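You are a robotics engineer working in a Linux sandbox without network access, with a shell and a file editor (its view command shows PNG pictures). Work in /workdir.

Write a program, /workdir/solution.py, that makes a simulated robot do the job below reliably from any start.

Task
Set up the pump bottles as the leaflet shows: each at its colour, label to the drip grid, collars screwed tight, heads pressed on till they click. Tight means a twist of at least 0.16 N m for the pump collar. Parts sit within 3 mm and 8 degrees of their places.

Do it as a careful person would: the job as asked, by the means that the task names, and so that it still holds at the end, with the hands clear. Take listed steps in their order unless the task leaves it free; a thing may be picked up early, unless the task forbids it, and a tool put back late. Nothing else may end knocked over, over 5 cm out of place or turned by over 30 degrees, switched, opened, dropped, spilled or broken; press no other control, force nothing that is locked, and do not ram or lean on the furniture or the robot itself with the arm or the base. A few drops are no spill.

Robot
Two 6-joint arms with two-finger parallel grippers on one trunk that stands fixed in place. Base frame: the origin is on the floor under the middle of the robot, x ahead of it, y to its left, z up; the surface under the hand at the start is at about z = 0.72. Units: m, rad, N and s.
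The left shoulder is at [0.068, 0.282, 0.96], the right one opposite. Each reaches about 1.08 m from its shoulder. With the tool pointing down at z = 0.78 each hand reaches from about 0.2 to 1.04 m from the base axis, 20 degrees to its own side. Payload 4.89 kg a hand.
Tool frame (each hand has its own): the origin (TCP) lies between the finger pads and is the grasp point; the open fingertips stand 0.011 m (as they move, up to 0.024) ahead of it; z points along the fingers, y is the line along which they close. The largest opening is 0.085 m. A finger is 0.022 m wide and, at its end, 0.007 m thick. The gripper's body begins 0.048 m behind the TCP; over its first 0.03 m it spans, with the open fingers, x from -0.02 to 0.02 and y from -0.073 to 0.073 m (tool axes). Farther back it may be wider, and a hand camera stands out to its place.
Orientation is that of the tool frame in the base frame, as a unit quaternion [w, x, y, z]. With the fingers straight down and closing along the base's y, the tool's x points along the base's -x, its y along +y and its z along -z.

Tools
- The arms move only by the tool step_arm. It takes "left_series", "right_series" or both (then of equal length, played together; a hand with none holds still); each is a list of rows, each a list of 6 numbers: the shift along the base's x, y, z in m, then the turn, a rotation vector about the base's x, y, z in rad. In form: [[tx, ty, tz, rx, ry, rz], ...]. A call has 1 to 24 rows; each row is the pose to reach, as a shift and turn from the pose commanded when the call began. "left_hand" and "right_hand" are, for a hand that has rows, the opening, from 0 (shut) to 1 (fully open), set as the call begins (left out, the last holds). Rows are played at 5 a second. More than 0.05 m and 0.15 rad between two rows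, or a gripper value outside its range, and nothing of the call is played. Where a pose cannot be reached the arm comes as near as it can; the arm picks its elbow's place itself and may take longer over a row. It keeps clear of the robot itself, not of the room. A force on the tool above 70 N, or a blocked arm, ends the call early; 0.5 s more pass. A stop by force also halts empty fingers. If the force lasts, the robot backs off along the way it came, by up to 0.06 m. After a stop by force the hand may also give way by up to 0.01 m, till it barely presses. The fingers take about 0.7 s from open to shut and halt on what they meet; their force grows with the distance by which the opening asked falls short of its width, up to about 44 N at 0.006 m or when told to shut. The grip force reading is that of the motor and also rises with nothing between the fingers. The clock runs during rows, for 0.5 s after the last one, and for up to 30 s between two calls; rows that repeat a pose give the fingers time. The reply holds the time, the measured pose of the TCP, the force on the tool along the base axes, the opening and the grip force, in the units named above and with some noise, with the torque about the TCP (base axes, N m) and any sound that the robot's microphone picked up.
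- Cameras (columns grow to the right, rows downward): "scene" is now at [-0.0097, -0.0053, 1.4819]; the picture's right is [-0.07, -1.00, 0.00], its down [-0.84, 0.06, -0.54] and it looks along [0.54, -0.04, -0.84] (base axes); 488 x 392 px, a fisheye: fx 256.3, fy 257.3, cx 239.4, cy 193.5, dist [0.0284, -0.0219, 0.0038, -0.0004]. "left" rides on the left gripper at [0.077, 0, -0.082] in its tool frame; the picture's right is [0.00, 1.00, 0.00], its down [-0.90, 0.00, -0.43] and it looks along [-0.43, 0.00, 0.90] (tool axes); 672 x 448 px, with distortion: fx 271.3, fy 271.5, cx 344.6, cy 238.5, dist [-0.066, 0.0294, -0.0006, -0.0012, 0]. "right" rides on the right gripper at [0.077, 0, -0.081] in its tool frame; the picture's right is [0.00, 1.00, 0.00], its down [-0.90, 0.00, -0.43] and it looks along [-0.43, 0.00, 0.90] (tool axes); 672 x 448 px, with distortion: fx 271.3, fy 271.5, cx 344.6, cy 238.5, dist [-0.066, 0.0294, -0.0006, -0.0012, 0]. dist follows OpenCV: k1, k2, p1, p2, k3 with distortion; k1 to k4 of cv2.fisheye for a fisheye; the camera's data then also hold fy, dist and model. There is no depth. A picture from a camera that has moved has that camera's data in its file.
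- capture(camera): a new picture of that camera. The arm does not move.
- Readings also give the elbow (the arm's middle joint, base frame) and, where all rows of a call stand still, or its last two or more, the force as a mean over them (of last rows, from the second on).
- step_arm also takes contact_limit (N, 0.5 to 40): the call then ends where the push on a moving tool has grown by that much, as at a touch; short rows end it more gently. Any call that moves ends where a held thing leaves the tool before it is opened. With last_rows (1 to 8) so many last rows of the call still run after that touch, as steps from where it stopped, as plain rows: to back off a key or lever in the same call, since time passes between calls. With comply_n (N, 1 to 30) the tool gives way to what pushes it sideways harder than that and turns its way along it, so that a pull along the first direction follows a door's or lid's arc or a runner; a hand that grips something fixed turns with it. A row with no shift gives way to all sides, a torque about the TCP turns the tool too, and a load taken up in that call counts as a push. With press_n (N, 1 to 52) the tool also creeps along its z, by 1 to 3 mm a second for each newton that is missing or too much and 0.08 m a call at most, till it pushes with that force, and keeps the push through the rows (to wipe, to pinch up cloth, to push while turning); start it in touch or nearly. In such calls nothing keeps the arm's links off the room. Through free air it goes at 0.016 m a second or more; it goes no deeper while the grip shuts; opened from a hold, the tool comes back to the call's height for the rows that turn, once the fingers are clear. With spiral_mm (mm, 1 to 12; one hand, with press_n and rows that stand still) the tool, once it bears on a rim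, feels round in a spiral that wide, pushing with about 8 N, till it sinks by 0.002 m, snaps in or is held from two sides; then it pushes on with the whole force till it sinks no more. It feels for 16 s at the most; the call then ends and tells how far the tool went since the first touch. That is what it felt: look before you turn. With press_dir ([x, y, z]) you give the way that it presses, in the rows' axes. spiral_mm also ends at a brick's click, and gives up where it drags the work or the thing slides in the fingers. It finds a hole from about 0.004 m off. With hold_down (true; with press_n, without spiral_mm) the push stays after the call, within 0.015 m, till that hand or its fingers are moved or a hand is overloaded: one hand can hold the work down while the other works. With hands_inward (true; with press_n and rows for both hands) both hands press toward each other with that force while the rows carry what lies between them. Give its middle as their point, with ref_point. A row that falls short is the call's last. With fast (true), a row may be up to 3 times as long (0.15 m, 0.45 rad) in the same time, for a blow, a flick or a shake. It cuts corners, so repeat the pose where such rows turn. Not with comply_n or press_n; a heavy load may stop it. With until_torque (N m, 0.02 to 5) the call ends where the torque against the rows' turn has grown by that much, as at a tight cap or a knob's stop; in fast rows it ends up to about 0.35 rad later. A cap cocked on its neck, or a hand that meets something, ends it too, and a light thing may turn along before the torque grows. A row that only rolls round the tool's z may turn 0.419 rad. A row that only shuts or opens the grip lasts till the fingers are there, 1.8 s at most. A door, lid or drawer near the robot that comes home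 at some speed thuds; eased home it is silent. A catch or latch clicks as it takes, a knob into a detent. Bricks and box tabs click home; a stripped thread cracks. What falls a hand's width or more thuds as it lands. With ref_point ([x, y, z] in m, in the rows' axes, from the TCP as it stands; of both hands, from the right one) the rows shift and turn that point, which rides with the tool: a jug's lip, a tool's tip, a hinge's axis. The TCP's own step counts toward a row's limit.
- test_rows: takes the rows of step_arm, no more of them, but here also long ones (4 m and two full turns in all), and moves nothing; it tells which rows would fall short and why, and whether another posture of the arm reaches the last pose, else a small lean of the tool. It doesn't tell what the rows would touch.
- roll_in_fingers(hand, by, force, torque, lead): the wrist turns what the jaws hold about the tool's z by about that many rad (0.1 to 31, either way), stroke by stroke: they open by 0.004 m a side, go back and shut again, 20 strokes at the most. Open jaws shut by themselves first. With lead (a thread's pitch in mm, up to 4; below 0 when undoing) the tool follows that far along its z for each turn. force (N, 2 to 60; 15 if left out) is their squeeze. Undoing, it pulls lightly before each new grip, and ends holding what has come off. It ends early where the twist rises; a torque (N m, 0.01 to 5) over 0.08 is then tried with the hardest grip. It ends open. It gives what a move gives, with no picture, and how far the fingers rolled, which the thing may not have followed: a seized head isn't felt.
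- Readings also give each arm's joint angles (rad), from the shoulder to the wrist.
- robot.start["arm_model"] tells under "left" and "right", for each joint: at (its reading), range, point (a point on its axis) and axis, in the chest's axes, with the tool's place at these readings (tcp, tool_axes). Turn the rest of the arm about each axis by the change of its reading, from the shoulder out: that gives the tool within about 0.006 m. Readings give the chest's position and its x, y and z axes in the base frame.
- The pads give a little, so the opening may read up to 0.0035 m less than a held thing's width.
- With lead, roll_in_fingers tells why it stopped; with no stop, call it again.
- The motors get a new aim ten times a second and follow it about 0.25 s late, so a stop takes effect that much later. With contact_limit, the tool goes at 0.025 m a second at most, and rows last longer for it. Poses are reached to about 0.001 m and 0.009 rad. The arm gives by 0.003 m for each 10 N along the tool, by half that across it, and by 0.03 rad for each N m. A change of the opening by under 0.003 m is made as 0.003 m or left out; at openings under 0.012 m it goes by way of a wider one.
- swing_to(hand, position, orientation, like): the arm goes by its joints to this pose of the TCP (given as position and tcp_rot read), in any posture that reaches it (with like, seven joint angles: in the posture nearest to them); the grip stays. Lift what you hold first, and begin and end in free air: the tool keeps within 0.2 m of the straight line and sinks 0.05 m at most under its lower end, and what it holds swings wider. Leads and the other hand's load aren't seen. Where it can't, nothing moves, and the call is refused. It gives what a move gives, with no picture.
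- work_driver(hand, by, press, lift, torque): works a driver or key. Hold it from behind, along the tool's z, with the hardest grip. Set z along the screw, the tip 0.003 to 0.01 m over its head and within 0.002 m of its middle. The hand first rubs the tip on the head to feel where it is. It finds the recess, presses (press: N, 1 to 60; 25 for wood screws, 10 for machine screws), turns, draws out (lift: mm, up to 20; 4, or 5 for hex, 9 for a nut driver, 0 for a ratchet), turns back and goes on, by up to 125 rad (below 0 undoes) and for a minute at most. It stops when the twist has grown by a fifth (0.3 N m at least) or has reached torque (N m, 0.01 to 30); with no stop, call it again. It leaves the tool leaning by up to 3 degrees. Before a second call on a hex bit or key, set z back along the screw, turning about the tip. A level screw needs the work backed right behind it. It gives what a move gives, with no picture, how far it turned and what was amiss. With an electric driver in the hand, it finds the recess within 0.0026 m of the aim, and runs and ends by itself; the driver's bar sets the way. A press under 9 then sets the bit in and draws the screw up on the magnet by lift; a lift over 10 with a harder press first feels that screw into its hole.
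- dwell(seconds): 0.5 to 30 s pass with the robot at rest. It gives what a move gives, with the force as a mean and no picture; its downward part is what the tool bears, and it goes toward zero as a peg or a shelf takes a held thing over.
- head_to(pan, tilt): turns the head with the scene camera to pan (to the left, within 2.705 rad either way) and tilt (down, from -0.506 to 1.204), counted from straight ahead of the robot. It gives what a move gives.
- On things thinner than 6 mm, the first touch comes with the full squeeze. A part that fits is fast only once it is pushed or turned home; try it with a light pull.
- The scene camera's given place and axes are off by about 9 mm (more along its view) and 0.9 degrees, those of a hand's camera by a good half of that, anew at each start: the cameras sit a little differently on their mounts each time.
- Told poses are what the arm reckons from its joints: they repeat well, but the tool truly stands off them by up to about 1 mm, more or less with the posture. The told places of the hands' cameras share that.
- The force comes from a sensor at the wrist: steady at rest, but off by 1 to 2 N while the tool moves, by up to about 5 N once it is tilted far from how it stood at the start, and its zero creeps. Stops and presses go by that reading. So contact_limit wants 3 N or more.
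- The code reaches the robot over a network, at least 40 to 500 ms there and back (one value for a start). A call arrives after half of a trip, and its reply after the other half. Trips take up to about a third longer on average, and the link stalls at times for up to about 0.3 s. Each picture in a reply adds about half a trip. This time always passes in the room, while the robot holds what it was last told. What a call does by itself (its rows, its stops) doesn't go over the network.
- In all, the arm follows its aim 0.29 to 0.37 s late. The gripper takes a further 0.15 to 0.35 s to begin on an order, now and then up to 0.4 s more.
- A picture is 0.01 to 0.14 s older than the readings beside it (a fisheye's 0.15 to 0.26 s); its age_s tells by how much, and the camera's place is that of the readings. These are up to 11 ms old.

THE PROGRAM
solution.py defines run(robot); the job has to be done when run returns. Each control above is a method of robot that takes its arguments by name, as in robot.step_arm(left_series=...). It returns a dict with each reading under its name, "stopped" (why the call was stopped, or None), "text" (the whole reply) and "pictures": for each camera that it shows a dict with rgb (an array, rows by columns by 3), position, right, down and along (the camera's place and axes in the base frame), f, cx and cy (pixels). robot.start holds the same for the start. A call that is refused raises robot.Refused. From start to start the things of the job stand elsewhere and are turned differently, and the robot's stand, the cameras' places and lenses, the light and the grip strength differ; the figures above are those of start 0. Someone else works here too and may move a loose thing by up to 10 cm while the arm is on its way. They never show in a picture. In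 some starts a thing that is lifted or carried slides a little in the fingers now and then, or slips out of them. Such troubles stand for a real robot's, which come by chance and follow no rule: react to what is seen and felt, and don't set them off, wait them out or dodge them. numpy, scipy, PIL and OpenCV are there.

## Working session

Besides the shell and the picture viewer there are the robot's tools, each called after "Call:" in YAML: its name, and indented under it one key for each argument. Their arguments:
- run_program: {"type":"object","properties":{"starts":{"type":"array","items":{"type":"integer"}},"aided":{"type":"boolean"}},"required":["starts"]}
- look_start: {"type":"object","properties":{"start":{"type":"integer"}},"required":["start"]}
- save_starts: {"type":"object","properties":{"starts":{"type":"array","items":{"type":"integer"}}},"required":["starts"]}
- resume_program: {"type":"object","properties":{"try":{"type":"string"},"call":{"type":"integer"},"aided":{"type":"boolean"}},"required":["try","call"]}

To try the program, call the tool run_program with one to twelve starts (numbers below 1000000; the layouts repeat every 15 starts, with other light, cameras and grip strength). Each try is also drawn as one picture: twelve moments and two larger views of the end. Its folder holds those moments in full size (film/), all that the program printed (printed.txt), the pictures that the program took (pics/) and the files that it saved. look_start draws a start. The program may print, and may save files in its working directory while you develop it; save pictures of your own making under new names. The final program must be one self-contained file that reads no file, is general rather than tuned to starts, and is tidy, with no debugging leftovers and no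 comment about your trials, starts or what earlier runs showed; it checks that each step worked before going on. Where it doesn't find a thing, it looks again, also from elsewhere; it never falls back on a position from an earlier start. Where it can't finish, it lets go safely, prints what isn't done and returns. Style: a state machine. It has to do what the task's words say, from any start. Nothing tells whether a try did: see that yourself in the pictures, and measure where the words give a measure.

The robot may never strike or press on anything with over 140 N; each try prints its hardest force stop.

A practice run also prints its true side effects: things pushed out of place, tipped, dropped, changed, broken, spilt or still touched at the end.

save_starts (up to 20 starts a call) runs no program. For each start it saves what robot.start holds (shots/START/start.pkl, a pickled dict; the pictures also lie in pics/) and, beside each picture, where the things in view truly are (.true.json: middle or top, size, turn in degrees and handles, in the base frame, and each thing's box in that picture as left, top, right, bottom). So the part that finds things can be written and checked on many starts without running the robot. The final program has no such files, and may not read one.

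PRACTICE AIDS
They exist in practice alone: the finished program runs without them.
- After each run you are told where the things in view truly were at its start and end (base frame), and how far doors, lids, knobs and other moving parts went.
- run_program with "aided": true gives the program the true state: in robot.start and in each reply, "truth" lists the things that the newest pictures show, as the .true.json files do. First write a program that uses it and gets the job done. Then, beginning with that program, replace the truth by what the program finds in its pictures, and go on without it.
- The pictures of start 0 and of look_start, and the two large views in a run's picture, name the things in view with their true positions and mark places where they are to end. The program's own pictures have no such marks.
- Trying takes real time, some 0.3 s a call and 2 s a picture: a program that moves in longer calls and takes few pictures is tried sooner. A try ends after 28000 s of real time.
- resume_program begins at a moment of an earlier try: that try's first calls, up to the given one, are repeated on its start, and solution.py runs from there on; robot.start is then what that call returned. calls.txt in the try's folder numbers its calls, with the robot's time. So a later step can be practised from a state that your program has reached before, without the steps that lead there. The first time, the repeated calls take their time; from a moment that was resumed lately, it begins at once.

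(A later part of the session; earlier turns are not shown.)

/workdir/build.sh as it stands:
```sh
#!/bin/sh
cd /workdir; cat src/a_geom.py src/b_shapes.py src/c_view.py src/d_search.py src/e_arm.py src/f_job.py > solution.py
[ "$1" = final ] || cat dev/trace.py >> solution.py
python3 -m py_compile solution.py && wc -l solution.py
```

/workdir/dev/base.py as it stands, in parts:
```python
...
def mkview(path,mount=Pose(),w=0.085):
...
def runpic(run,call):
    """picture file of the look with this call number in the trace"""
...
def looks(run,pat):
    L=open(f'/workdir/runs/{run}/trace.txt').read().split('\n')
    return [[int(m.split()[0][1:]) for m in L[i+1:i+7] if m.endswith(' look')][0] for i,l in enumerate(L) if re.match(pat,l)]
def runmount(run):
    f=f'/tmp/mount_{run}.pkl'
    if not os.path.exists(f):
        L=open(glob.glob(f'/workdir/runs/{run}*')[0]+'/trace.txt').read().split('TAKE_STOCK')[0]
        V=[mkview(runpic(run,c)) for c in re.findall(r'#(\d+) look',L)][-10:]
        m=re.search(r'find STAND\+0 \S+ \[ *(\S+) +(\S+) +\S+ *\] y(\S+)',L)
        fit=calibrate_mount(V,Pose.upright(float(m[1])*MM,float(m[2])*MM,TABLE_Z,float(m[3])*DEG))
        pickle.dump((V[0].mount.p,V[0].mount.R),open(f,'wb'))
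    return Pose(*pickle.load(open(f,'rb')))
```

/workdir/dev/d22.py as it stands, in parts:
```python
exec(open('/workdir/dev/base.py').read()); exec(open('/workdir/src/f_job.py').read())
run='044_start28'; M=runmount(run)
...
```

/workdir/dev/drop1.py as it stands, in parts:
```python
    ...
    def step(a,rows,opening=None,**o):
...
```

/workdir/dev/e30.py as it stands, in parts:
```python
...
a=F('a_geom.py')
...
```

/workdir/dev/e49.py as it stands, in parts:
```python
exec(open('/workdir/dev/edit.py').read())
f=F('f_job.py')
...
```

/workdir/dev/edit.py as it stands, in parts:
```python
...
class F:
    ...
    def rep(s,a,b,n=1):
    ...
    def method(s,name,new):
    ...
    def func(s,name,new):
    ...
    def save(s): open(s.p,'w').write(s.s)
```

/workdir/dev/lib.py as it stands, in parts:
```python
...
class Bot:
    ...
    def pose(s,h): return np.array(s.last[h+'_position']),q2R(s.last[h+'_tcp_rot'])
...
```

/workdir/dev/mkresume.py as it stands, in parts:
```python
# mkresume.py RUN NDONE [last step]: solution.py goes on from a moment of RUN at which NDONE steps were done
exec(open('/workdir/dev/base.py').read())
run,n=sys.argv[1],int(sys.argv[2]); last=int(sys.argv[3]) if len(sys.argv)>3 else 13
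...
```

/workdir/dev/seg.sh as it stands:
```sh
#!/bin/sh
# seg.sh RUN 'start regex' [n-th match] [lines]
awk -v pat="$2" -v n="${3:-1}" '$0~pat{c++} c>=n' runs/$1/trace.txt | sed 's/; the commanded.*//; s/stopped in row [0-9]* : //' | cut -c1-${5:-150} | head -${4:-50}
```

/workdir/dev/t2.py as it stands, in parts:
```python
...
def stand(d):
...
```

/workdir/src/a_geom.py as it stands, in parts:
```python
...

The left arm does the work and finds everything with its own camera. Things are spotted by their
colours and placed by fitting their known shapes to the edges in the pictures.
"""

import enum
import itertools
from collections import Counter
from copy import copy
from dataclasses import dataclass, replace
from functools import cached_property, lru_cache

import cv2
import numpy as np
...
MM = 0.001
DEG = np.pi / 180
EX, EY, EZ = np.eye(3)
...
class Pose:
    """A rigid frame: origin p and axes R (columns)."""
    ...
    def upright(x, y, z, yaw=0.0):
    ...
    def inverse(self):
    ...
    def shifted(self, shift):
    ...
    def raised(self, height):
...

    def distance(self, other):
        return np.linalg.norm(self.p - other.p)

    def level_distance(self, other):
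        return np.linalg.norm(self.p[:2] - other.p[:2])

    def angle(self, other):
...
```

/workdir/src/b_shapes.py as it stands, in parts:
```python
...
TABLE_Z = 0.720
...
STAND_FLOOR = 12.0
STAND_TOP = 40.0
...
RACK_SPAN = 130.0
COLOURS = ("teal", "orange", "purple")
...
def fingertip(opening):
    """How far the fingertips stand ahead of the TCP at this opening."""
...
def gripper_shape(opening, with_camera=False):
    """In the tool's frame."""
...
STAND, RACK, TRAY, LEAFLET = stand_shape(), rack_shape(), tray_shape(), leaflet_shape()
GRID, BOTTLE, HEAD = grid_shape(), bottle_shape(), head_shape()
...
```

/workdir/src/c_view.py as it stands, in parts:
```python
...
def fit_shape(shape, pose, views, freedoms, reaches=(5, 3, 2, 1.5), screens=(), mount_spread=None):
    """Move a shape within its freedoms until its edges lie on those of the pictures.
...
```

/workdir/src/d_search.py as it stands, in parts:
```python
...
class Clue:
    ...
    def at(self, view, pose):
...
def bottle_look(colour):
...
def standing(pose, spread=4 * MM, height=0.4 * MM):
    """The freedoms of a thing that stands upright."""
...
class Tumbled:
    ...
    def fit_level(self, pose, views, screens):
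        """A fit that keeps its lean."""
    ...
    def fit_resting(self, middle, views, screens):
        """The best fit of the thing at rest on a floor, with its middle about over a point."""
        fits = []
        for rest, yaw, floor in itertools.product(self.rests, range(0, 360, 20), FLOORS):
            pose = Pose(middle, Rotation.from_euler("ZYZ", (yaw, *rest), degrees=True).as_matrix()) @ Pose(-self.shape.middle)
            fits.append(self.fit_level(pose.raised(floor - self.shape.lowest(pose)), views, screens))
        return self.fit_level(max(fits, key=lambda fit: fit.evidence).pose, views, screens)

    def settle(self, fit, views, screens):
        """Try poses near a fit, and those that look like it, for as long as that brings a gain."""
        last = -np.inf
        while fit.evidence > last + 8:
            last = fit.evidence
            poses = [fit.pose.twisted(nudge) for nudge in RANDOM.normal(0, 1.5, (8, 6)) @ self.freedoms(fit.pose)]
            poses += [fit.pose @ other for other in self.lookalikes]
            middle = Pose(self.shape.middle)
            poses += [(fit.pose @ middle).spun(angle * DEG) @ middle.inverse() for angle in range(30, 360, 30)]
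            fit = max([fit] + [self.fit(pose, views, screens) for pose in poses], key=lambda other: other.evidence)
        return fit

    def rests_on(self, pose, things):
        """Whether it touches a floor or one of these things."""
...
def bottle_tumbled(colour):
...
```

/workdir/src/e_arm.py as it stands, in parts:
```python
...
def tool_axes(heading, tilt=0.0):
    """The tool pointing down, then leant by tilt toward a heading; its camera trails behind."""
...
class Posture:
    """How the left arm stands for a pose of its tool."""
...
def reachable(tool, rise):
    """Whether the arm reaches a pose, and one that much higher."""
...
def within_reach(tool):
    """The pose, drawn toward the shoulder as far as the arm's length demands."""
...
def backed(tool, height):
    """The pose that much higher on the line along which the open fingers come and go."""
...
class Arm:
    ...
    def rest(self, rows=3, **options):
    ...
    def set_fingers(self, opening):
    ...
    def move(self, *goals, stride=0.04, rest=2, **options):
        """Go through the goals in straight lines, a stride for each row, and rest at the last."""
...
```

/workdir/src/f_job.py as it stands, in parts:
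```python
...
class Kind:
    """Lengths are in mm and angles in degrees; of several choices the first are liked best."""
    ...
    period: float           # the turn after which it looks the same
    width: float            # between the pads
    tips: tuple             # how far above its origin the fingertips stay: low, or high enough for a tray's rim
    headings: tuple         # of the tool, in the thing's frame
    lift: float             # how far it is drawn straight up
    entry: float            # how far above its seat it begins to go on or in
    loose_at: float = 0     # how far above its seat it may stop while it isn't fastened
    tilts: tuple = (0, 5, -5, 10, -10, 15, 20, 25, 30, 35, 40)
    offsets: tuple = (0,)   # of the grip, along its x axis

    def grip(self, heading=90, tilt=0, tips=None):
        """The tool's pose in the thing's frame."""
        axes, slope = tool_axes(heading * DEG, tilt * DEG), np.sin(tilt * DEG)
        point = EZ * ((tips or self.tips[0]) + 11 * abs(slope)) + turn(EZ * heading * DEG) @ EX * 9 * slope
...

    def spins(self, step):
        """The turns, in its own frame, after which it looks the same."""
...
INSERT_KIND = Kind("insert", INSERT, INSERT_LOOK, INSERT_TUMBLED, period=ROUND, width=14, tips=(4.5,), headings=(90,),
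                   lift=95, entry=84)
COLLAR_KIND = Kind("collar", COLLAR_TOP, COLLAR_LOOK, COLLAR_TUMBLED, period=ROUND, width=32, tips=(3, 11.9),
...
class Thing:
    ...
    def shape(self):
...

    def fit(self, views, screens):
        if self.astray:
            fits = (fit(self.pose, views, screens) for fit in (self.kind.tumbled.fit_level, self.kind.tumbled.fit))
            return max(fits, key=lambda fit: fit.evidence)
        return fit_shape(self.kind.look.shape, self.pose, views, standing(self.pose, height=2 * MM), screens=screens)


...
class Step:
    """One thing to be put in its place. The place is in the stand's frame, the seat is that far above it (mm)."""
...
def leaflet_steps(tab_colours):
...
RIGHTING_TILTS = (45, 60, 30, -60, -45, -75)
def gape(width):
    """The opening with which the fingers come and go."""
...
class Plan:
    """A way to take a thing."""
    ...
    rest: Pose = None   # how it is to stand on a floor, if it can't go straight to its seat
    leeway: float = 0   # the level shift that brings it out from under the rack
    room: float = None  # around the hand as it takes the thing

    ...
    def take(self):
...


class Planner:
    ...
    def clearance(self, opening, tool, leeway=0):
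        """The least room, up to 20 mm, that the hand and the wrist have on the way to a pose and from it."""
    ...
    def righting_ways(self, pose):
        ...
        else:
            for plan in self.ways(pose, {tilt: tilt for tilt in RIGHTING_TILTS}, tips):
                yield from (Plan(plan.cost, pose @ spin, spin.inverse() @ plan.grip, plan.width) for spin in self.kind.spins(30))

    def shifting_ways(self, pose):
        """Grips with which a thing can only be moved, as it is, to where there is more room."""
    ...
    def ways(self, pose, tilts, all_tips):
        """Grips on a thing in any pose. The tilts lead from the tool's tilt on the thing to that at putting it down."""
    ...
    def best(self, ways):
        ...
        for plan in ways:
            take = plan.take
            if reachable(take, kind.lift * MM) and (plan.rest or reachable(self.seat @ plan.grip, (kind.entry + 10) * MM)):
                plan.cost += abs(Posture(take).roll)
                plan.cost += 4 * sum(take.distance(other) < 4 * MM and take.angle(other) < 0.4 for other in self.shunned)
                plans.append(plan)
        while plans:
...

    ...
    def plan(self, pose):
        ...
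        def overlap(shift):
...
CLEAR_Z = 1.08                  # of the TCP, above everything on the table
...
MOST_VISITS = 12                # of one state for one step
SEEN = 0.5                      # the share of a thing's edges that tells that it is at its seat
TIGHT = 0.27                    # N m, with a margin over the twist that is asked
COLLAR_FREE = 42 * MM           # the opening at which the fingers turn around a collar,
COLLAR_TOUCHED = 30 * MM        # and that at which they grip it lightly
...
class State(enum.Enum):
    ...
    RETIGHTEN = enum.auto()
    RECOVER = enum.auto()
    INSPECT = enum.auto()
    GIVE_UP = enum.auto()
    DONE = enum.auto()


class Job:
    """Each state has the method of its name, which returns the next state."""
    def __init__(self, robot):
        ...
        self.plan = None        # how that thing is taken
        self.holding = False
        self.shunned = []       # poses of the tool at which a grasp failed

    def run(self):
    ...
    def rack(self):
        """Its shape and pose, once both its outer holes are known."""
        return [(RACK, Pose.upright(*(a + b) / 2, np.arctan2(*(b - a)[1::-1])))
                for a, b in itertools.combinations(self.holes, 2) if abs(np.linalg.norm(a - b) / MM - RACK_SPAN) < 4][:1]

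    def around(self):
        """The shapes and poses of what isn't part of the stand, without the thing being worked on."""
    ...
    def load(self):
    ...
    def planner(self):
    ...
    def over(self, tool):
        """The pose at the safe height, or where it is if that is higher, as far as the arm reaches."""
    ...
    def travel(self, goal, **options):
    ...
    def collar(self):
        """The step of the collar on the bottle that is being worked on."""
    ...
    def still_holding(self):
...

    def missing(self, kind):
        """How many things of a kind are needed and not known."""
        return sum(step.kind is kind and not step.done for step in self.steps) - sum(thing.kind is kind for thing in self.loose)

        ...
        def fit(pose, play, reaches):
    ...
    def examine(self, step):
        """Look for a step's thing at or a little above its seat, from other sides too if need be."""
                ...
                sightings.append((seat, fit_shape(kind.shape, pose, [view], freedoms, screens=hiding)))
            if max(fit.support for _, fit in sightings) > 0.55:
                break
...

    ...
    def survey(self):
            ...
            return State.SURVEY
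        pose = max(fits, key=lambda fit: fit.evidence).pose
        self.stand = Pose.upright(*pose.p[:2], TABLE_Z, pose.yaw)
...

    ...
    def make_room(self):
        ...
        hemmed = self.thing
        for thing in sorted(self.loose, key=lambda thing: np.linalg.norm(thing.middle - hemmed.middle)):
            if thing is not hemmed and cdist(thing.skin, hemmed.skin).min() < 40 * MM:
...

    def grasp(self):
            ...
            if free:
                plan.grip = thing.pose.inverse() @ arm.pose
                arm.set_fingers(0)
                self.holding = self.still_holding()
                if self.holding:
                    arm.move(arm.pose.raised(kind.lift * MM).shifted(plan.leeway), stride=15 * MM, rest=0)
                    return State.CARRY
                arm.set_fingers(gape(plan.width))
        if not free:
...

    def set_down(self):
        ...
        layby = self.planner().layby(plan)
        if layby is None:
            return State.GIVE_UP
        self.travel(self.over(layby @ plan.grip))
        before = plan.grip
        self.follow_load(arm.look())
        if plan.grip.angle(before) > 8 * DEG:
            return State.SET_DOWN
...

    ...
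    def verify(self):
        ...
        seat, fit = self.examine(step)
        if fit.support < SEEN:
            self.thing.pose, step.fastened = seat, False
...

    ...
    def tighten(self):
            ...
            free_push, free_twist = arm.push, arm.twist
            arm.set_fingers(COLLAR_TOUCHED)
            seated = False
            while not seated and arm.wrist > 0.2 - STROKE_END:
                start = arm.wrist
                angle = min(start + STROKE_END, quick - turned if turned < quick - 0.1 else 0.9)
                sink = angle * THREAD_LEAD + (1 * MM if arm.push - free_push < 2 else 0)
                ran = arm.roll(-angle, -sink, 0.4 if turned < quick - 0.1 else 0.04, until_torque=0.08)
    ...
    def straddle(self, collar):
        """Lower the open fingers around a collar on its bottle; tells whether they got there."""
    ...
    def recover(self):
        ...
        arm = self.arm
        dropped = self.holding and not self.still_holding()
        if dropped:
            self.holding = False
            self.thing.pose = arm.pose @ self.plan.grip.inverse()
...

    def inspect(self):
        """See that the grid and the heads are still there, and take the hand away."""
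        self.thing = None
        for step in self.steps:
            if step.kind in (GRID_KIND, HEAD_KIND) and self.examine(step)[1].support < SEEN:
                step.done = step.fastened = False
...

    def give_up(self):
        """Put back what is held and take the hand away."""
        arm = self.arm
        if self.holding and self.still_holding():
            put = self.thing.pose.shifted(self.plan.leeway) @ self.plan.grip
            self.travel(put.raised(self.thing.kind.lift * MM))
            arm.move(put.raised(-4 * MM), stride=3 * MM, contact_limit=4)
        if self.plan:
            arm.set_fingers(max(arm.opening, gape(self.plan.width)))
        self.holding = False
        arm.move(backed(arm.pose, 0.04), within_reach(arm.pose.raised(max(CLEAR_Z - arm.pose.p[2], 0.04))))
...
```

```bash
cd /workdir && dev/seg.sh 050_start16 'DROPPED' 3 48 170 | grep -v "look$"; echo ....; dev/seg.sh 050_start22 'DROPPED' 1 230 170 | grep -v "^  #" | head -70
```

```text
DROPPED at row 2 of 18
RECOVER 1 head clicked onto the orange bottle
  #498 t1476 r5   [427.8 -98.6 976.3] j-0.00 F [0.5, 0.3, -1.0] Tz 0.03 o0.0 
LOOK_AROUND 1 head clicked onto the orange bottle
  #499 t1481 r18 o=85  [427.4 -88.  935.2] j-1.76 F [-0.1, 0.4, -0.7] Tz 0.04 o84.9 
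  #501 t1486 r18 o=85  [415.7 -89.2 935.9] j0.01 F [0.0, 0.4, -0.9] Tz 0.02 o84.9 
  #503 t1491 r18 o=85  [418.8 -99.5 936. ] j1.76 F [0.0, 0.3, -1.4] Tz 0.02 o84.9 
    fit STAND+10 d [0. 0. 0.] [0. 0. 0.] n 0 s 0.00
    find STAND+10 0.0s 
    find HEAD 1.0s 
    tumbled HEAD 8.1s [ 424.2 -152.4  741.8] y50.2 l178.2 n311 s0.90 | [484.2 -92.1 741. ] y0.2 l178.0 n311 s0.87
CHOOSE 2 head clicked onto the orange bottle
APPROACH 2 head clicked onto the orange bottle
    plan 4.5s [ 424.2 -152.4  741.8] y50.2 l178.2 heading -101 tilt 28 stretch 0.481 roll -1.07 cost 4.9 w 21.0
  #505 t1511 r24 o=30  [ 430.9 -100.1  935.3] j-1.01 F [-0.3, 0.3, -1.6] Tz 0.06 o29.7 
  #506 t1513 r4 o=30  [431.7 -99.7 935.3] j-1.15 F [-0.1, -0.1, -1.9] Tz 0.04 o29.7 
GRASP 2 head clicked onto the orange bottle
  #507 t1520 r22  conta=5 [ 425.9 -138.   783. ] j-1.08 F [-0.5, -0.2, -1.7] Tz 0.07 o29.7 
    fit HEAD d [0.1 0.2 0. ] [-0. -0.  1.] n 104 s 0.79
    fit HEAD d [ 0.2 -0.  -0.2] [-1.3  1.1  1.4] n 104 s 0.80
    fit HEAD d [ 0.1 -0.1 -0.2] [-0.  -0.   0.3] n 416 s 0.86
    fit HEAD d [ 0.2 -0.  -0.3] [-1.3  1.6  0.9] n 413 s 0.86
  #509 t1524 r10  conta=5 [ 426.3 -145.7  753.5] j-1.07 F [-0.6, 0.1, -2.2] Tz 0.07 o29.7 
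  #510 t1526 r1 o=0  [ 426.2 -145.7  753.5] j-1.07 F [-1.0, 0.2, -1.7] Tz 0.10 o20.7 
  #511 t1527 r2   [ 426.2 -145.7  778.1] j-1.07 F [-0.9, -0.5, -2.4] Tz 0.08 o20.7 
CARRY 2 head clicked onto the orange bottle
SET_DOWN 1 head clicked onto the orange bottle
    layby 4.1s [479.2 -68.4 738.6] y90.0 l90.0 heading -120 tilt -60 stretch 0.655 roll -0.82
  #512 t1536 r20   [473.5 -78.3 938.7] j-0.81 F [-0.3, 0.4, -0.1] Tz -0.02 o20.7 
    load HEAD d [-0.7  0.6  1.4] [19.9 -0.3 34.7] n 50 firm 0.72 best 0.94
SET_DOWN 2 head clicked onto the orange bottle
    layby 2.4s None
GIVE_UP 1 head clicked onto the orange bottle
  #514 t1544 r23   [ 419.9 -145.5  778.4] j-0.26 F [0.4, 0.1, -0.9] Tz 0.02 o20.0 
  #515 t1547 r12  conta=4 [ 420.1 -145.7  754.3] j-0.26 F [0.2, -0.1, -1.0] Tz 0.03 o20.0 touch
  #516 t1548 r1 o=30  [ 420.1 -145.7  754.3] j-0.26 F [0.1, 0.0, -1.0] Tz 0.03 o29.9 
  #517 t1552 r12   [ 419.5 -145.6 1080.4] j-0.26 F [-0.2, 0.6, -1.6] Tz 0.01 o29.9 
ABANDONED head clicked onto the orange bottle
SURVEY 1 head clicked onto the orange bottle
  #518 t1558 r21 o=85  [ 637.5  470.4 1080.1] j-0.23 F [-0.1, 0.4, -0.8] Tz 0.02 o85.1 
  #520 t1562 r12 o=85  [ 585.5  175.1 1079.5] j-0.23 F [-0.2, 0.7, -1.0] Tz 0.05 o85.1 
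....
DROPPED at row 8 of 14
RECOVER 1 insert in the orange bottle
VERIFY 1 insert in the orange bottle
    fit STAND+5 d [-0.2 -0.1  0.2] [0. 0. 0.] n 1316 s 0.82
    fit BOTTLE+0 d [-0.3  0.4  0. ] [ 0.   0.  -0.2] n 120 s 1.00
    fit STAND+5 d [0.4 0.1 0.1] [0. 0. 0.] n 1441 s 0.80
    fit BOTTLE+0 d [-0.2  0.3 -0. ] [ 0.   0.  -0.7] n 107 s 0.90
    fit STAND+5 d [-0.5  0.   0.1] [ 0.   0.  -0.1] n 1318 s 0.78
    fit BOTTLE+0 d [-0.2  0.3 -0. ] [ 0.   0.  -0.5] n 108 s 0.88
    exam INSERT d [-0.  -0.  -0.2] [ 0. -0.  0.] n 98 s 0.40
LOOK_AROUND 1 insert in the orange bottle
    fit STAND+5 d [ 0.5 -0.1  0.2] [0.  0.  0.1] n 1287 s 0.83
    find INSERT_TOP 0.9s 
    tumbled INSERT 11.5s [897.5  44.2 732.2] y164.7 l83.2 n661 s0.86
CHOOSE 2 insert in the orange bottle
APPROACH 2 insert in the orange bottle
LOOK_AROUND 2 insert in the orange bottle
    fit STAND+5 d [-0.5  0.2  0. ] [0.  0.  0.1] n 966 s 0.76
    find INSERT_TOP 1.0s 
    tumbled INSERT 10.9s [897.6  44.  732.6] y171.2 l83.7 n689 s0.85
CHOOSE 3 insert in the orange bottle
APPROACH 3 insert in the orange bottle
    plan 8.8s [897.6  44.  732.6] y171.2 l83.7 None
SWEEP 1 insert in the orange bottle
    sweep 0.8s [897.6  44.  732.6] y171.2 l83.7 heading 135 tilt -15 stretch 0.784 roll 2.59 shift [-25. -25.   0.]
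LOOK_AROUND 3 insert in the orange bottle
    fit STAND+5 d [ 0.3 -0.  -0.2] [ 0.   0.  -0.3] n 1448 s 0.80
    find INSERT_TOP 1.1s 
    tumbled INSERT 10.3s [884.2  28.3 732.1] y147.1 l83.0 n670 s0.86
CHOOSE 4 insert in the orange bottle
APPROACH 4 insert in the orange bottle
    plan 5.8s [884.2  28.3 732.1] y147.1 l83.0 None
SWEEP 2 insert in the orange bottle
    sweep 0.5s [884.2  28.3 732.1] y147.1 l83.0 heading 135 tilt -15 stretch 0.754 roll 2.66 shift [25. 25.  0.]
LOOK_AROUND 4 insert in the orange bottle
    fit STAND+5 d [ 0.1 -0.1 -0.2] [0.  0.  0.1] n 1281 s 0.81
    find INSERT_TOP 1.0s 
    tumbled INSERT 10.4s [884.3  28.4 732. ] y140.0 l83.5 n673 s0.84
CHOOSE 5 insert in the orange bottle
APPROACH 5 insert in the orange bottle
    plan 5.9s [884.3  28.4 732. ] y140.0 l83.5 None
SWEEP 3 insert in the orange bottle
    sweep 0.5s [884.3  28.4 732. ] y140.0 l83.5 heading 135 tilt -15 stretch 0.754 roll 2.66 shift [25. 25.  0.]
LOOK_AROUND 5 insert in the orange bottle
    fit STAND+5 d [-0.1 -0.   0.3] [0.  0.  0.1] n 1086 s 0.74
    find STAND+5 1.0s [769.1  66.9 720.4] y-127.0 l0.0 n1086 s0.74
    find INSERT_TOP 0.8s 
    tumbled INSERT 9.1s [884.3  28.4 732. ] y148.6 l83.5 n678 s0.86
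CHOOSE 6 insert in the orange bottle
APPROACH 6 insert in the orange bottle
    plan 5.1s [884.3  28.4 732. ] y148.6 l83.5 None
SWEEP 4 insert in the orange bottle
    sweep 0.5s [884.3  28.4 732. ] y148.6 l83.5 heading 135 tilt -15 stretch 0.754 roll 2.66 shift [25. 25.  0.]
LOOK_AROUND 6 insert in the orange bottle
    fit STAND+5 d [-0.3  0.1 -0.2] [ 0.   0.  -0.1] n 1344 s 0.75
    find STAND+5 0.9s [768.8  67.  720. ] y-127.1 l0.0 n1344 s0.75
    find INSERT_TOP 0.9s 
    tumbled INSERT 9.9s [884.3  28.3 732.3] y156.1 l83.6 n676 s0.85
CHOOSE 7 insert in the orange bottle
APPROACH 7 insert in the orange bottle
    plan 5.1s [884.3  28.3 732.3] y156.1 l83.6 None
SWEEP 5 insert in the orange bottle
    sweep 0.5s [884.3  28.3 732.3] y156.1 l83.6 heading 135 tilt -15 stretch 0.754 roll 2.66 shift [25. 25.  0.]
LOOK_AROUND 7 insert in the orange bottle
    fit STAND+5 d [ 0.6 -0.3  0.3] [ 0.   0.  -0.1] n 1328 s 0.81
    find INSERT_TOP 1.0s 
    tumbled INSERT 11.7s [884.2  28.4 732. ] y162.9 l83.2 n667 s0.85
CHOOSE 8 insert in the orange bottle
APPROACH 8 insert in the orange bottle
    plan 5.6s [884.2  28.4 732. ] y162.9 l83.2 None
```

```bash
cd /workdir && cat > dev/d33.py <<'EOF'
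# what an empty seat scores: examine the next part of the stack in the pictures that verified the one before
exec(open('/workdir/dev/base.py').read()); exec(open('/workdir/src/f_job.py').read())
import collections
class A:
    def __init__(s,v): s.v=v
    def look(s): return s.v
out=collections.defaultdict(list)
for run in sys.argv[1:]:
    L=open(f'/workdir/runs/{run}/trace.txt').read().split('\n'); m=runmount(run)
    T='\n'.join(L); st=re.findall(r'find STAND\+0 \S+ \[ *(\S+) +(\S+) +\S+ *\] y(\S+)',T)[-1]
    j=Job.__new__(Job); j.furniture=[]; j.holes=[]; j.loose=[]; j.holding=False; j.thing=None; j.steps=leaflet_steps(COLOURS)
    j.stand=Pose.upright(float(st[0])*MM,float(st[1])*MM,TABLE_Z,float(st[2])*DEG); j.travel=lambda *a,**k:None; j.over=lambda p:p
    cur=look=None
    for i,l in enumerate(L):
        if l.startswith('VERIFY'): cur=[s for s in j.steps if s.name in l][0]
        if l.endswith(' look'): look=l.split()[0][1:]
        if l.startswith('    exam') and L[i+1].startswith('CHOOSE'):
            cur.done=True; k=j.steps.index(cur); nxt=j.steps[2] if k==0 else j.steps[k+3] if k<10 else None
            if nxt:
                j.arm=A(mkview(runpic(run,look),m)); out[nxt.kind.name.split()[-1]].append(round(j.examine(nxt)[1].support,2))
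for k,v in out.items(): print(k,np.sort(v).tolist())
EOF
grep -n "def mkview" -A6 dev/base.py; (python3 dev/d33.py 046_start41 046_start42 046_start43 046_start44 046_start46 > /tmp/a.txt 2>&1 & python3 dev/d33.py 046_start47 046_start48 046_start49 046_start50 046_start51 046_start52 > /tmp/b.txt 2>&1; wait); cat /tmp/a.txt /tmp/b.txt
```

```text
7:def mkview(path,mount=Pose(),w=0.085):
8-    v=View(load(path),mount); v.screens=[(gripper_shape(w),v.told@CAM.inverse())]; return v
9-def tile(ims,cols):
10-    h=max(i.shape[0] for i in ims); w=max(i.shape[1] for i in ims); rows=(len(ims)+cols-1)//cols
11-    W=np.zeros((rows*h,cols*w,3),'u1')
12-    for k,i in enumerate(ims): W[(k//cols)*h:(k//cols)*h+i.shape[0],(k%cols)*w:(k%cols)*w+i.shape[1]]=i
13-    return W
bottle [0.18, 0.2, 0.2, 0.2, 0.27]
insert [0.15, 0.15, 0.16, 0.18, 0.18, 0.19, 0.23, 0.26, 0.27, 0.27, 0.29, 0.29, 0.34, 0.35, 0.36]
collar [0.21, 0.22, 0.23, 0.23, 0.24, 0.25, 0.25, 0.25, 0.26, 0.29, 0.3, 0.34, 0.34, 0.34, 0.42]
head [0.23, 0.23, 0.24, 0.24, 0.25, 0.25, 0.25, 0.26, 0.27, 0.28, 0.28, 0.29, 0.29, 0.3, 0.31]
bottle [0.17, 0.17, 0.21, 0.21, 0.22, 0.24]
insert [0.12, 0.21, 0.23, 0.24, 0.32, 0.35, 0.37, 0.37, 0.38, 0.39, 0.39, 0.39, 0.4, 0.4, 0.4, 0.4, 0.41, 0.43]
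collar [0.21, 0.26, 0.28, 0.28, 0.3, 0.32, 0.32, 0.32, 0.32, 0.35, 0.35, 0.36, 0.38, 0.38, 0.38, 0.4, 0.43, 0.45]
head [0.22, 0.23, 0.25, 0.26, 0.26, 0.26, 0.27, 0.28, 0.29, 0.29, 0.31, 0.31, 0.31, 0.31, 0.31, 0.33, 0.34, 0.36]
```

```bash
cd /workdir && grep -h -A2 "held thing left" runs/046_start46/trace.txt runs/050_start16/trace.txt runs/040_start18/trace.txt runs/040_start32/trace.txt | cut -c1-130; awk '/^[A-Z_]+ [0-9]/{st=$1} st=="TIGHTEN" && / r1 o=30 /{for(i=1;i<=NF;i++) if($i~/^o[0-9]/) print substr($i,2)}' runs/04*/trace.txt | sort -n | uniq -c | head -5
cat > dev/e50.py <<'EOF'
exec(open('/workdir/dev/edit.py').read())
f=F('f_job.py')
f.rep('''    offsets: tuple = (0,)   # of the grip, along its x axis
''','''    offsets: tuple = (0,)   # of the grip, along its x axis
    seen: float = 0.5       # the share of its edges that tells that it is at its seat
''')
f.rep("lift=95, entry=84)","lift=95, entry=84, seen=0.66)")
f.rep('''SEEN = 0.5                      # the share of a thing's edges that tells that it is at its seat
''','')
f.rep("for _, fit in sightings) > 0.55:","for _, fit in sightings) > kind.seen + 0.05:")
f.rep("if fit.support < SEEN:","if fit.support < kind.seen:")
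f.rep("self.examine(step)[1].support < SEEN","self.examine(step)[1].support < step.kind.seen")
f.rep('''    RECOVER = enum.auto()
''','''    RECOVER = enum.auto()
    PUT_BACK = enum.auto()
''')
f.rep('''        self.holding = False
        self.shunned = [] ''','''        self.holding = False
        self.taken_at = None    # the tool's pose as it took what it holds
        self.shunned = [] ''')
f.rep('''                plan.grip = thing.pose.inverse() @ arm.pose
                arm.set_fingers(0)
                self.holding = self.still_holding()
                if self.holding:
                    arm.move(arm.pose.raised(kind.lift * MM).shifted(plan.leeway), stride=15 * MM, rest=0)
                    return State.CARRY
''','''                plan.grip, self.taken_at = thing.pose.inverse() @ arm.pose, arm.pose.shifted(plan.leeway)
                arm.set_fingers(0)
                self.holding = self.still_holding()
                if self.holding:
                    arm.move(self.taken_at.raised(kind.lift * MM), stride=15 * MM, rest=0)
                    return State.CARRY if self.still_holding() else State.RECOVER
''')
f.rep('''        if layby is None:
            return State.GIVE_UP
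        self.travel(self.over(layby @ plan.grip))
''','''        if layby is None:
            return State.PUT_BACK
        self.travel(self.over(layby @ plan.grip))
        if not self.still_holding():
            return State.RECOVER
''')
f.rep('''            arm.set_fingers(COLLAR_TOUCHED)
            seated = False
''','''            arm.set_fingers(COLLAR_TOUCHED)
            if arm.opening < COLLAR_TOUCHED + 0.7 * MM:
                arm.set_fingers(COLLAR_FREE)
                return State.LOOK_AROUND
            seated = False
''')
f.rep('''        dropped = self.holding and not self.still_holding()
        if dropped:
''','''        arm.rest()
        dropped = self.holding and not self.still_holding()
        if dropped and arm.opening > 3 * MM:
            return State.PUT_BACK
        if dropped:
''')
f.rep('''    def inspect(self):
''','''    def put_back(self):
        """The thing has shifted in the fingers or has nowhere to go: lower it where it was taken, and let go."""
        arm = self.arm
        self.shunned.append(self.taken_at)
        self.travel(within_reach(self.taken_at.raised((self.thing.kind.lift + 30) * MM)))
        arm.move(self.taken_at.raised(-4 * MM), stride=3 * MM, contact_limit=4)
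        arm.set_fingers(gape(max(arm.opening, self.plan.width)))
        self.holding = False
        arm.move(backed(arm.pose, 0.04), stride=0.01)
        return State.LOOK_AROUND

    def inspect(self):
''')
f.method('give_up','''    def give_up(self):
        """Put back what is held and take the hand away."""
        arm = self.arm
        if self.holding:
            self.put_back()
        elif self.plan:
            arm.set_fingers(max(arm.opening, gape(self.plan.width)))
        arm.move(within_reach(arm.pose.raised(max(CLEAR_Z - arm.pose.p[2], 0.04))))
        return State.DONE
''')
f.save()
EOF
python3 dev/e50.py; tail -25 src/f_job.py
```

```text
  #35 t110 r3   [859.4 360.6 783.8] j0.70 F [0.1, 0.2, -0.9] Tz 0.00 o0.0 stopped in row 3 : the held thing left the tool; the com
RECOVER 1 drip grid in its frame
  #36 t111 r5   [859.2 360.6 823.5] j0.70 F [0.4, -0.4, -0.6] Tz -0.01 o0.0 
--
  #82 t208 r18   [1010.3  305.3  889.7] j-0.09 F [0.0, -0.1, 0.3] Tz 0.03 o0.0 stopped in row 1 : the held thing left the tool; th
RECOVER 1 purple bottle at its tab
  #83 t210 r5   [1010.4  305.   929.5] j-0.09 F [0.3, -0.1, 0.2] Tz 0.03 o0.0 
--
  #28 t92 r3   [981.4 434.5 784.7] j0.65 F [0.1, 0.0, -1.8] Tz -0.01 o0.0 stopped in row 3 : the held thing left the tool; the com
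RECOVER 1 drip grid in its frame
  #29 t93 r5   [977.2 434.3 824.5] j0.65 F [0.7, 0.6, -0.7] Tz -0.01 o0.0 
--
  #45 t123 r3   [975.9 227.2 880. ] j-0.10 F [0.4, 1.3, 0.2] Tz -0.06 o0.0 stopped in row 3 : the held thing left the tool; the co
RECOVER 1 orange bottle at its tab
  #46 t125 r5   [975.5 227.2 919.8] j-0.10 F [0.9, 0.5, -0.4] Tz -0.01 o0.0 
      2 31.1
     13 31.2
      7 31.3
      4 31.4
     21 31.5
        return State.LOOK_AROUND

    def inspect(self):
        """See that the grid and the heads are still there, and take the hand away."""
        self.thing = None
        for step in self.steps:
            if step.kind in (GRID_KIND, HEAD_KIND) and self.examine(step)[1].support < step.kind.seen:
                step.done = step.fastened = False
                return State.SURVEY
        self.arm.move(within_reach(self.arm.pose.raised(CLEAR_Z - self.arm.pose.p[2])))
        return State.DONE

    def give_up(self):
        """Put back what is held and take the hand away."""
        arm = self.arm
        if self.holding:
            self.put_back()
        elif self.plan:
            arm.set_fingers(max(arm.opening, gape(self.plan.width)))
        arm.move(within_reach(arm.pose.raised(max(CLEAR_Z - arm.pose.p[2], 0.04))))
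        return State.DONE


def run(robot):
    Job(robot).run()
```

```bash
cd /workdir && cat > dev/e51.py <<'EOF'
exec(open('/workdir/dev/edit.py').read())
f=F('f_job.py')
f.rep('''            if arm.opening < COLLAR_TOUCHED + 0.7 * MM:
                arm.set_fingers(COLLAR_FREE)
                return State.LOOK_AROUND
''','')
f.save()
EOF
python3 dev/e51.py; ./build.sh final; cp -r src backup/src_051; awk 'length>120{print FILENAME":"FNR": "length}' src/*.py | wc -l; awk 'length>120{print FILENAME":"FNR":"$0}' src/*.py | sed 's/^src\///'
python3 - <<'EOF'
import ast,re,collections
s=open('/workdir/solution.py').read(); t=ast.parse(s)
words=collections.Counter(re.findall(r'[A-Za-z_]\w*',s))
names=set()
for n in ast.walk(t):
    if isinstance(n,(ast.FunctionDef,ast.ClassDef)): names.add(n.name)
    elif isinstance(n,ast.Name) and isinstance(n.ctx,ast.Store): names.add(n.id)
    elif isinstance(n,ast.arg): names.add(n.arg)
    elif isinstance(n,ast.Attribute) and isinstance(n.ctx,ast.Store): names.add(n.attr)
    elif isinstance(n,ast.alias): names.add((n.asname or n.name).split('.')[0])
print('once:',sorted(n for n in names if words[n]==1))
for fn in ast.walk(t):
    if isinstance(fn,ast.FunctionDef):
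        st={n.id for n in ast.walk(fn) if isinstance(n,ast.Name) and isinstance(n.ctx,ast.Store)}|{a.arg for a in fn.args.args}
        ld={n.id for n in ast.walk(fn) if isinstance(n,ast.Name) and isinstance(n.ctx,ast.Load)}
        if st-ld-{'_','self'}: print(fn.name,st-ld-{'_','self'})
EOF
```

```text
2035 solution.py
28
c_view.py:172:            step = -np.linalg.solve(slopes.T * weights @ slopes + np.eye(len(step)), slopes.T * weights @ miss + amounts)
d_search.py:162:        if fit.support > support and all(np.linalg.norm(other.pose.at(shape.middle) - middle) > spacing for other in found):
d_search.py:212:        """How well each pose lies on the thing's colour, or on white, and how little of that colour is left around it."""
d_search.py:254:        return fit_shape(self.shape, pose, views, standing(Pose(pose.at(self.shape.middle)), height=1 * MM), screens=screens)
d_search.py:260:            pose = Pose(middle, Rotation.from_euler("ZYZ", (yaw, *rest), degrees=True).as_matrix()) @ Pose(-self.shape.middle)
d_search.py:284:        fits = sorted((self.fit(pose, views, screens, (8, 5, 3, 2, 1.5)) for pose in poses), key=lambda fit: -fit.evidence)
d_search.py:288:        return distinct([fit for fit in fits if self.rests_on(fit.pose, screens)], self.support, self.shape, self.thickness)
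f_job.py:48:BOTTLE_KINDS = {colour: Kind(f"{colour} bottle", BOTTLE, bottle_look(colour), bottle_tumbled(colour), period=360, width=24,
f_job.py:108:        steps += [Step(f"{kind.name} {how} the {colour} bottle", kind, place, height) for colour, place in pockets.items()]
f_job.py:165:        for (h, heading), (t, tilt), (k, tips) in itertools.product(*map(enumerate, (kind.headings, kind.tilts, kind.tips))):
f_job.py:179:                yield from (Plan(plan.cost, pose @ spin, spin.inverse() @ plan.grip, plan.width) for spin in self.kind.spins(30))
f_job.py:232:            if reachable(take, kind.lift * MM) and (plan.rest or reachable(self.seat @ plan.grip, (kind.entry + 10) * MM)):
f_job.py:234:                plan.cost += 4 * sum(take.distance(other) < 4 * MM and take.angle(other) < 0.4 for other in self.shunned)
f_job.py:288:        shifts = [shift for shift in shifts if all(overlap(shift * share) < allowed for share in np.linspace(0.1, 1, 10))]
f_job.py:302:                start = Pose(tip, tool_axes(np.arctan2(ahead[1], ahead[0]) + aside * DEG, tilt * DEG)) @ Pose(-EZ * fingertip(0))
f_job.py:305:                        planner.clearance(0, tool) > 2.5 * MM for planner, tool in ((alone, start), (self, start), (self, end))):
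f_job.py:388:                for a, b in itertools.combinations(self.holes, 2) if abs(np.linalg.norm(a - b) / MM - RACK_SPAN) < 4][:1]
f_job.py:392:        return self.furniture + self.rack() + [(thing.shape, thing.pose) for thing in self.loose if thing is not self.thing]
f_job.py:411:        carried = [(gripper_shape(0.03, True), Pose())] + [(shape, self.plan.grip.inverse()) for shape, _ in self.load()]
f_job.py:412:        return top + 25 * MM - min(shape.lowest(Pose(R=at.R) @ place) for at in (tool, self.arm.pose) for shape, place in carried)
f_job.py:434:        return sum(step.kind is kind and not step.done for step in self.steps) - sum(thing.kind is kind for thing in self.loose)
f_job.py:447:            if self.missing(kind) and all(np.linalg.norm(other.middle - thing.middle) > 15 * MM for other in self.loose):
f_job.py:475:            return max((fit(pose, *search) for pose in poses for search in ((0.7, (5, 3, 2, 1.5)), (2.5, (9, 6, 4, 2, 1.5)))),
f_job.py:582:        bearing = Posture(Pose(middle, tool_axes(0))).bearing + (0, 25, -25)[(self.visits[State.LOOK_AROUND] - 1) % 3] * DEG
f_job.py:626:        return State.GRASP if thing.pose.distance(pose) < 6 * MM and thing.pose.angle(pose) < 12 * DEG else State.APPROACH
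f_job.py:636:        if arm.move(backed(start, 0.03), stride=8 * MM, contact_limit=5) and arm.move(start, stride=3 * MM, contact_limit=4):
f_job.py:648:                self.step, self.thing = next(step for step in self.steps if step.kind is thing.kind and not step.done), thing
f_job.py:874:        if self.straddle(Pose.upright(*self.thing.pose.p[:2], (self.stand @ collar.seat).p[2], self.stand.yaw + 10 * DEG)):
once: ['__matmul__', 'align', 'approach', 'calibrate', 'choose', 'give_up', 'inspect', 'look_around', 'make_room', 'park', 'press', 'recover', 'retighten', 'set_down', 'take_stock', 'tighten', 'verify']
```

```bash
cd /workdir && cat > dev/e52.py <<'EOF'
exec(open('/workdir/dev/edit.py').read())
f=F('c_view.py')
f.rep('''            step = -np.linalg.solve(slopes.T * weights @ slopes + np.eye(len(step)), slopes.T * weights @ miss + amounts)
''','''            weighted = slopes.T * weights
            step = -np.linalg.solve(weighted @ slopes + np.eye(len(step)), weighted @ miss + amounts)
''')
f.save()
f=F('d_search.py')
f.func('distinct','''def ranked(fits):
    return sorted(fits, key=lambda fit: -fit.evidence)


def distinct(fits, support, shape, spacing):
    """The well supported fits, the surest first, and only one for each thing."""
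    found, middles = [], []
    for fit in ranked(fits):
        middle = fit.pose.at(shape.middle)
        if fit.support > support and all(np.linalg.norm(other - middle) > spacing for other in middles):
            found.append(fit)
            middles.append(middle)
    return found
''')
f.rep('"""How well each pose lies on the thing\'s colour, or on white, and how little of that colour is left around it."""','"""How well each pose lies on the thing\'s colour, or on white, and how little of it is left around."""')
f.rep('''        return fit_shape(self.shape, pose, views, standing(Pose(pose.at(self.shape.middle)), height=1 * MM), screens=screens)
''','''        freedoms = standing(Pose(pose.at(self.shape.middle)), height=1 * MM)
        return fit_shape(self.shape, pose, views, freedoms, screens=screens)
''')
f.rep('''            pose = Pose(middle, Rotation.from_euler("ZYZ", (yaw, *rest), degrees=True).as_matrix()) @ Pose(-self.shape.middle)
''','''            axes = Rotation.from_euler("ZYZ", (yaw, *rest), degrees=True).as_matrix()
            pose = Pose(middle, axes) @ Pose(-self.shape.middle)
''')
f.rep("self.fit_level(max(fits, key=lambda fit: fit.evidence).pose, views, screens)","self.fit_level(ranked(fits)[0].pose, views, screens)")
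f.rep("fit = max([fit] + [self.fit(pose, views, screens) for pose in poses], key=lambda other: other.evidence)","fit = ranked([fit] + [self.fit(pose, views, screens) for pose in poses])[0]")
f.rep("fits = sorted((self.fit(pose, views, screens, (8, 5, 3, 2, 1.5)) for pose in poses), key=lambda fit: -fit.evidence)","fits = ranked(self.fit(pose, views, screens, (8, 5, 3, 2, 1.5)) for pose in poses)")
f.rep('''        return distinct([fit for fit in fits if self.rests_on(fit.pose, screens)], self.support, self.shape, self.thickness)
''','''        fits = [fit for fit in fits if self.rests_on(fit.pose, screens)]
        return distinct(fits, self.support, self.shape, self.thickness)
''')
f.save()
f=F('f_job.py')
f.rep('''BOTTLE_KINDS = {colour: Kind(f"{colour} bottle", BOTTLE, bottle_look(colour), bottle_tumbled(colour), period=360, width=24,
                             tips=(99.5,), headings=(130, 115, 145, 100, 160, 85, 175, 70, 190, 45, 215), lift=30,
                             entry=STAND_TOP - STAND_FLOOR, tilts=tuple(range(20, 66, 5))) for colour in COLOURS}
''','''BOTTLE_KINDS = {
    colour: Kind(f"{colour} bottle", BOTTLE, bottle_look(colour), bottle_tumbled(colour), period=360, width=24,
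                 tips=(99.5,), headings=(130, 115, 145, 100, 160, 85, 175, 70, 190, 45, 215), lift=30,
                 entry=STAND_TOP - STAND_FLOOR, tilts=tuple(range(20, 66, 5))) for colour in COLOURS}
''')
f.rep('''            fits = (fit(self.pose, views, screens) for fit in (self.kind.tumbled.fit_level, self.kind.tumbled.fit))
            return max(fits, key=lambda fit: fit.evidence)
''','''            tumbled = self.kind.tumbled
            return ranked([tumbled.fit_level(self.pose, views, screens), tumbled.fit(self.pose, views, screens)])[0]
''')
f.rep('''        steps += [Step(f"{kind.name} {how} the {colour} bottle", kind, place, height) for colour, place in pockets.items()]
''','''        steps += [Step(f"{kind.name} {how} the {colour} bottle", kind, place, height)
                  for colour, place in pockets.items()]
''')
f.rep('''        for (h, heading), (t, tilt), (k, tips) in itertools.product(*map(enumerate, (kind.headings, kind.tilts, kind.tips))):
''','''        choices = map(enumerate, (kind.headings, kind.tilts, kind.tips))
        for (h, heading), (t, tilt), (k, tips) in itertools.product(*choices):
''')
f.rep('''            for plan in self.ways(pose, {tilt: tilt for tilt in RIGHTING_TILTS}, tips):
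                yield from (Plan(plan.cost, pose @ spin, spin.inverse() @ plan.grip, plan.width) for spin in self.kind.spins(30))
''','''            for plan in self.ways(pose, {tilt: tilt for tilt in RIGHTING_TILTS}, tips):
                for spin in self.kind.spins(30):
                    yield Plan(plan.cost, pose @ spin, spin.inverse() @ plan.grip, plan.width)
''')
f.rep('''            take = plan.take
            if reachable(take, kind.lift * MM) and (plan.rest or reachable(self.seat @ plan.grip, (kind.entry + 10) * MM)):
                plan.cost += abs(Posture(take).roll)
                plan.cost += 4 * sum(take.distance(other) < 4 * MM and take.angle(other) < 0.4 for other in self.shunned)
''','''            take, put = plan.take, self.seat @ plan.grip
            if reachable(take, kind.lift * MM) and (plan.rest or reachable(put, (kind.entry + 10) * MM)):
                failures = sum(take.distance(other) < 4 * MM and take.angle(other) < 0.4 for other in self.shunned)
                plan.cost += abs(Posture(take).roll) + 4 * failures
''')
f.rep('''        shifts = [shift for shift in shifts if all(overlap(shift * share) < allowed for share in np.linspace(0.1, 1, 10))]
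''','''        shifts = [shift for shift in shifts if all(overlap(shift * k / 10) < allowed for k in range(1, 11))]
''')
f.rep('''                start = Pose(tip, tool_axes(np.arctan2(ahead[1], ahead[0]) + aside * DEG, tilt * DEG)) @ Pose(-EZ * fingertip(0))
                end = start.shifted(shift + ahead * (gap - 10) * MM)
                if reachable(start, 0.04) and reachable(end, 0.04) and all(
                        planner.clearance(0, tool) > 2.5 * MM for planner, tool in ((alone, start), (self, start), (self, end))):
''','''                axes = tool_axes(np.arctan2(ahead[1], ahead[0]) + aside * DEG, tilt * DEG)
                start = Pose(tip, axes) @ Pose(-EZ * fingertip(0))
                end = start.shifted(shift + ahead * (gap - 10) * MM)
                rooms = (planner.clearance(0, tool) for planner, tool in ((alone, start), (self, start), (self, end)))
                if reachable(start, 0.04) and reachable(end, 0.04) and all(room > 2.5 * MM for room in rooms):
''')
f.rep('''        return [(RACK, Pose.upright(*(a + b) / 2, np.arctan2(*(b - a)[1::-1])))
                for a, b in itertools.combinations(self.holes, 2) if abs(np.linalg.norm(a - b) / MM - RACK_SPAN) < 4][:1]
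''','''        for a, b in itertools.combinations(self.holes, 2):
            if abs(np.linalg.norm(a - b) / MM - RACK_SPAN) < 4:
                return [(RACK, Pose.upright(*(a + b) / 2, np.arctan2(b[1] - a[1], b[0] - a[0])))]
        return []
''')
f.rep('''        return self.furniture + self.rack() + [(thing.shape, thing.pose) for thing in self.loose if thing is not self.thing]
''','''        others = [(thing.shape, thing.pose) for thing in self.loose if thing is not self.thing]
        return self.furniture + self.rack() + others
''')
f.rep('''        carried = [(gripper_shape(0.03, True), Pose())] + [(shape, self.plan.grip.inverse()) for shape, _ in self.load()]
        return top + 25 * MM - min(shape.lowest(Pose(R=at.R) @ place) for at in (tool, self.arm.pose) for shape, place in carried)
''','''        carried = [(shape, self.plan.grip.inverse()) for shape, _ in self.load()]
        carried.append((gripper_shape(0.03, True), Pose()))
        lowest = min(shape.lowest(Pose(R=at.R) @ place) for at in (tool, self.arm.pose) for shape, place in carried)
        return top + 25 * MM - lowest
''')
f.rep('''        return sum(step.kind is kind and not step.done for step in self.steps) - sum(thing.kind is kind for thing in self.loose)
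''','''        return len(self.waiting(kind)) - sum(thing.kind is kind for thing in self.loose)
''')
f.rep('''    def missing(self, kind):
''','''    def waiting(self, kind):
        return [step for step in self.steps if step.kind is kind and not step.done]

    def missing(self, kind):
''')
f.rep('''            if self.missing(kind) and all(np.linalg.norm(other.middle - thing.middle) > 15 * MM for other in self.loose):
''','''            if self.missing(kind) and all(thing.distance(other) > 15 * MM for other in self.loose):
''')
f.rep('''    def fit(self, views, screens):
        if self.astray:
''','''    def distance(self, other):
        return np.linalg.norm(self.middle - other.middle)

    def fit(self, views, screens):
        if self.astray:
''')
f.rep("sorted(self.loose, key=lambda thing: np.linalg.norm(thing.middle - hemmed.middle))","sorted(self.loose, key=hemmed.distance)")
f.rep("self.step, self.thing = next(step for step in self.steps if step.kind is thing.kind and not step.done), thing","self.step, self.thing = self.waiting(thing.kind)[0], thing")
f.rep('''            return max((fit(pose, *search) for pose in poses for search in ((0.7, (5, 3, 2, 1.5)), (2.5, (9, 6, 4, 2, 1.5)))),
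                       key=lambda other: other.support)
''','''            searches = (0.7, (5, 3, 2, 1.5)), (2.5, (9, 6, 4, 2, 1.5))
            return max((fit(pose, *search) for pose in poses for search in searches), key=lambda other: other.support)
''')
f.rep('''        bearing = Posture(Pose(middle, tool_axes(0))).bearing + (0, 25, -25)[(self.visits[State.LOOK_AROUND] - 1) % 3] * DEG
''','''        bearing = Posture(Pose(middle, tool_axes(0))).bearing
        bearing += (0, 25, -25)[(self.visits[State.LOOK_AROUND] - 1) % 3] * DEG
''')
f.rep('''        return State.GRASP if thing.pose.distance(pose) < 6 * MM and thing.pose.angle(pose) < 12 * DEG else State.APPROACH
''','''        moved = thing.pose.distance(pose) > 6 * MM or thing.pose.angle(pose) > 12 * DEG
        return State.APPROACH if moved else State.GRASP
''')
f.rep('''        if arm.move(backed(start, 0.03), stride=8 * MM, contact_limit=5) and arm.move(start, stride=3 * MM, contact_limit=4):
''','''        free = arm.move(backed(start, 0.03), stride=8 * MM, contact_limit=5)
        if free and arm.move(start, stride=3 * MM, contact_limit=4):
''')
f.rep('''        if self.straddle(Pose.upright(*self.thing.pose.p[:2], (self.stand @ collar.seat).p[2], self.stand.yaw + 10 * DEG)):
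''','''        height = (self.stand @ collar.seat).p[2]
        if self.straddle(Pose.upright(*self.thing.pose.p[:2], height, self.stand.yaw + 10 * DEG)):
''')
f.rep("pose = max(fits, key=lambda fit: fit.evidence).pose","pose = ranked(fits)[0].pose")
f.rep("    leeway: float = 0   # the level shift that brings it out from under the rack","    leeway: object = 0  # the level shift, if any, that brings it out from under the rack")
f.save()
f=F('a_geom.py')
f.rep('''The left arm does the work and finds everything with its own camera. Things are spotted by their
colours and placed by fitting their known shapes to the edges in the pictures.
''','''The left arm does the work and finds everything with its own camera. Things are spotted by their
colours and placed by fitting their known shapes to the edges in the pictures.

The job is a state machine (class Job). It surveys the table, calibrates the camera on the stand and
reads the colours of its tabs. Each step of the leaflet then runs through

    CHOOSE -> APPROACH -> GRASP -> CARRY -> SEAT -> VERIFY

and counts as done only once VERIFY has seen it so. A collar also passes TIGHTEN, which measures the
twist; a head is pressed until it clicks. The other states deal with things that have been moved,
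have slipped or lie where the hand has no room.
''')
f.save()
EOF
python3 dev/e52.py && awk 'length>120{print FILENAME":"FNR":"$0}' src/*.py; ./build.sh && python3 dev/d21.py 6 4 6 && python3 dev/d30.py 0 && cp -r src backup/src_052
```

```text
2141 solution.py
4 22s [2, 13, 'sweep']
6 18s [2, 13, ('teal bottle', [976.0, 267.0], [824.0, 332.0]), 'take cost 6']
0 -60 45:usual t5 r11(0s) | 30:duck t30 r5(4s) | 15:None(4s) | 0:duck t30 r1(5s) | -14:None(4s)
0 0 45:usual t5 r10(0s) | 30:duck t30 r11(1s) | 15:duck t30 r9(2s) | 0:duck t40 r7(3s) | -14:None(3s)
0 60 45:usual t5 r11(0s) | 30:duck t55 r9(4s) | 15:duck t55 r0(4s) | 0:duck t30 r1(3s) | -14:None(3s)
```

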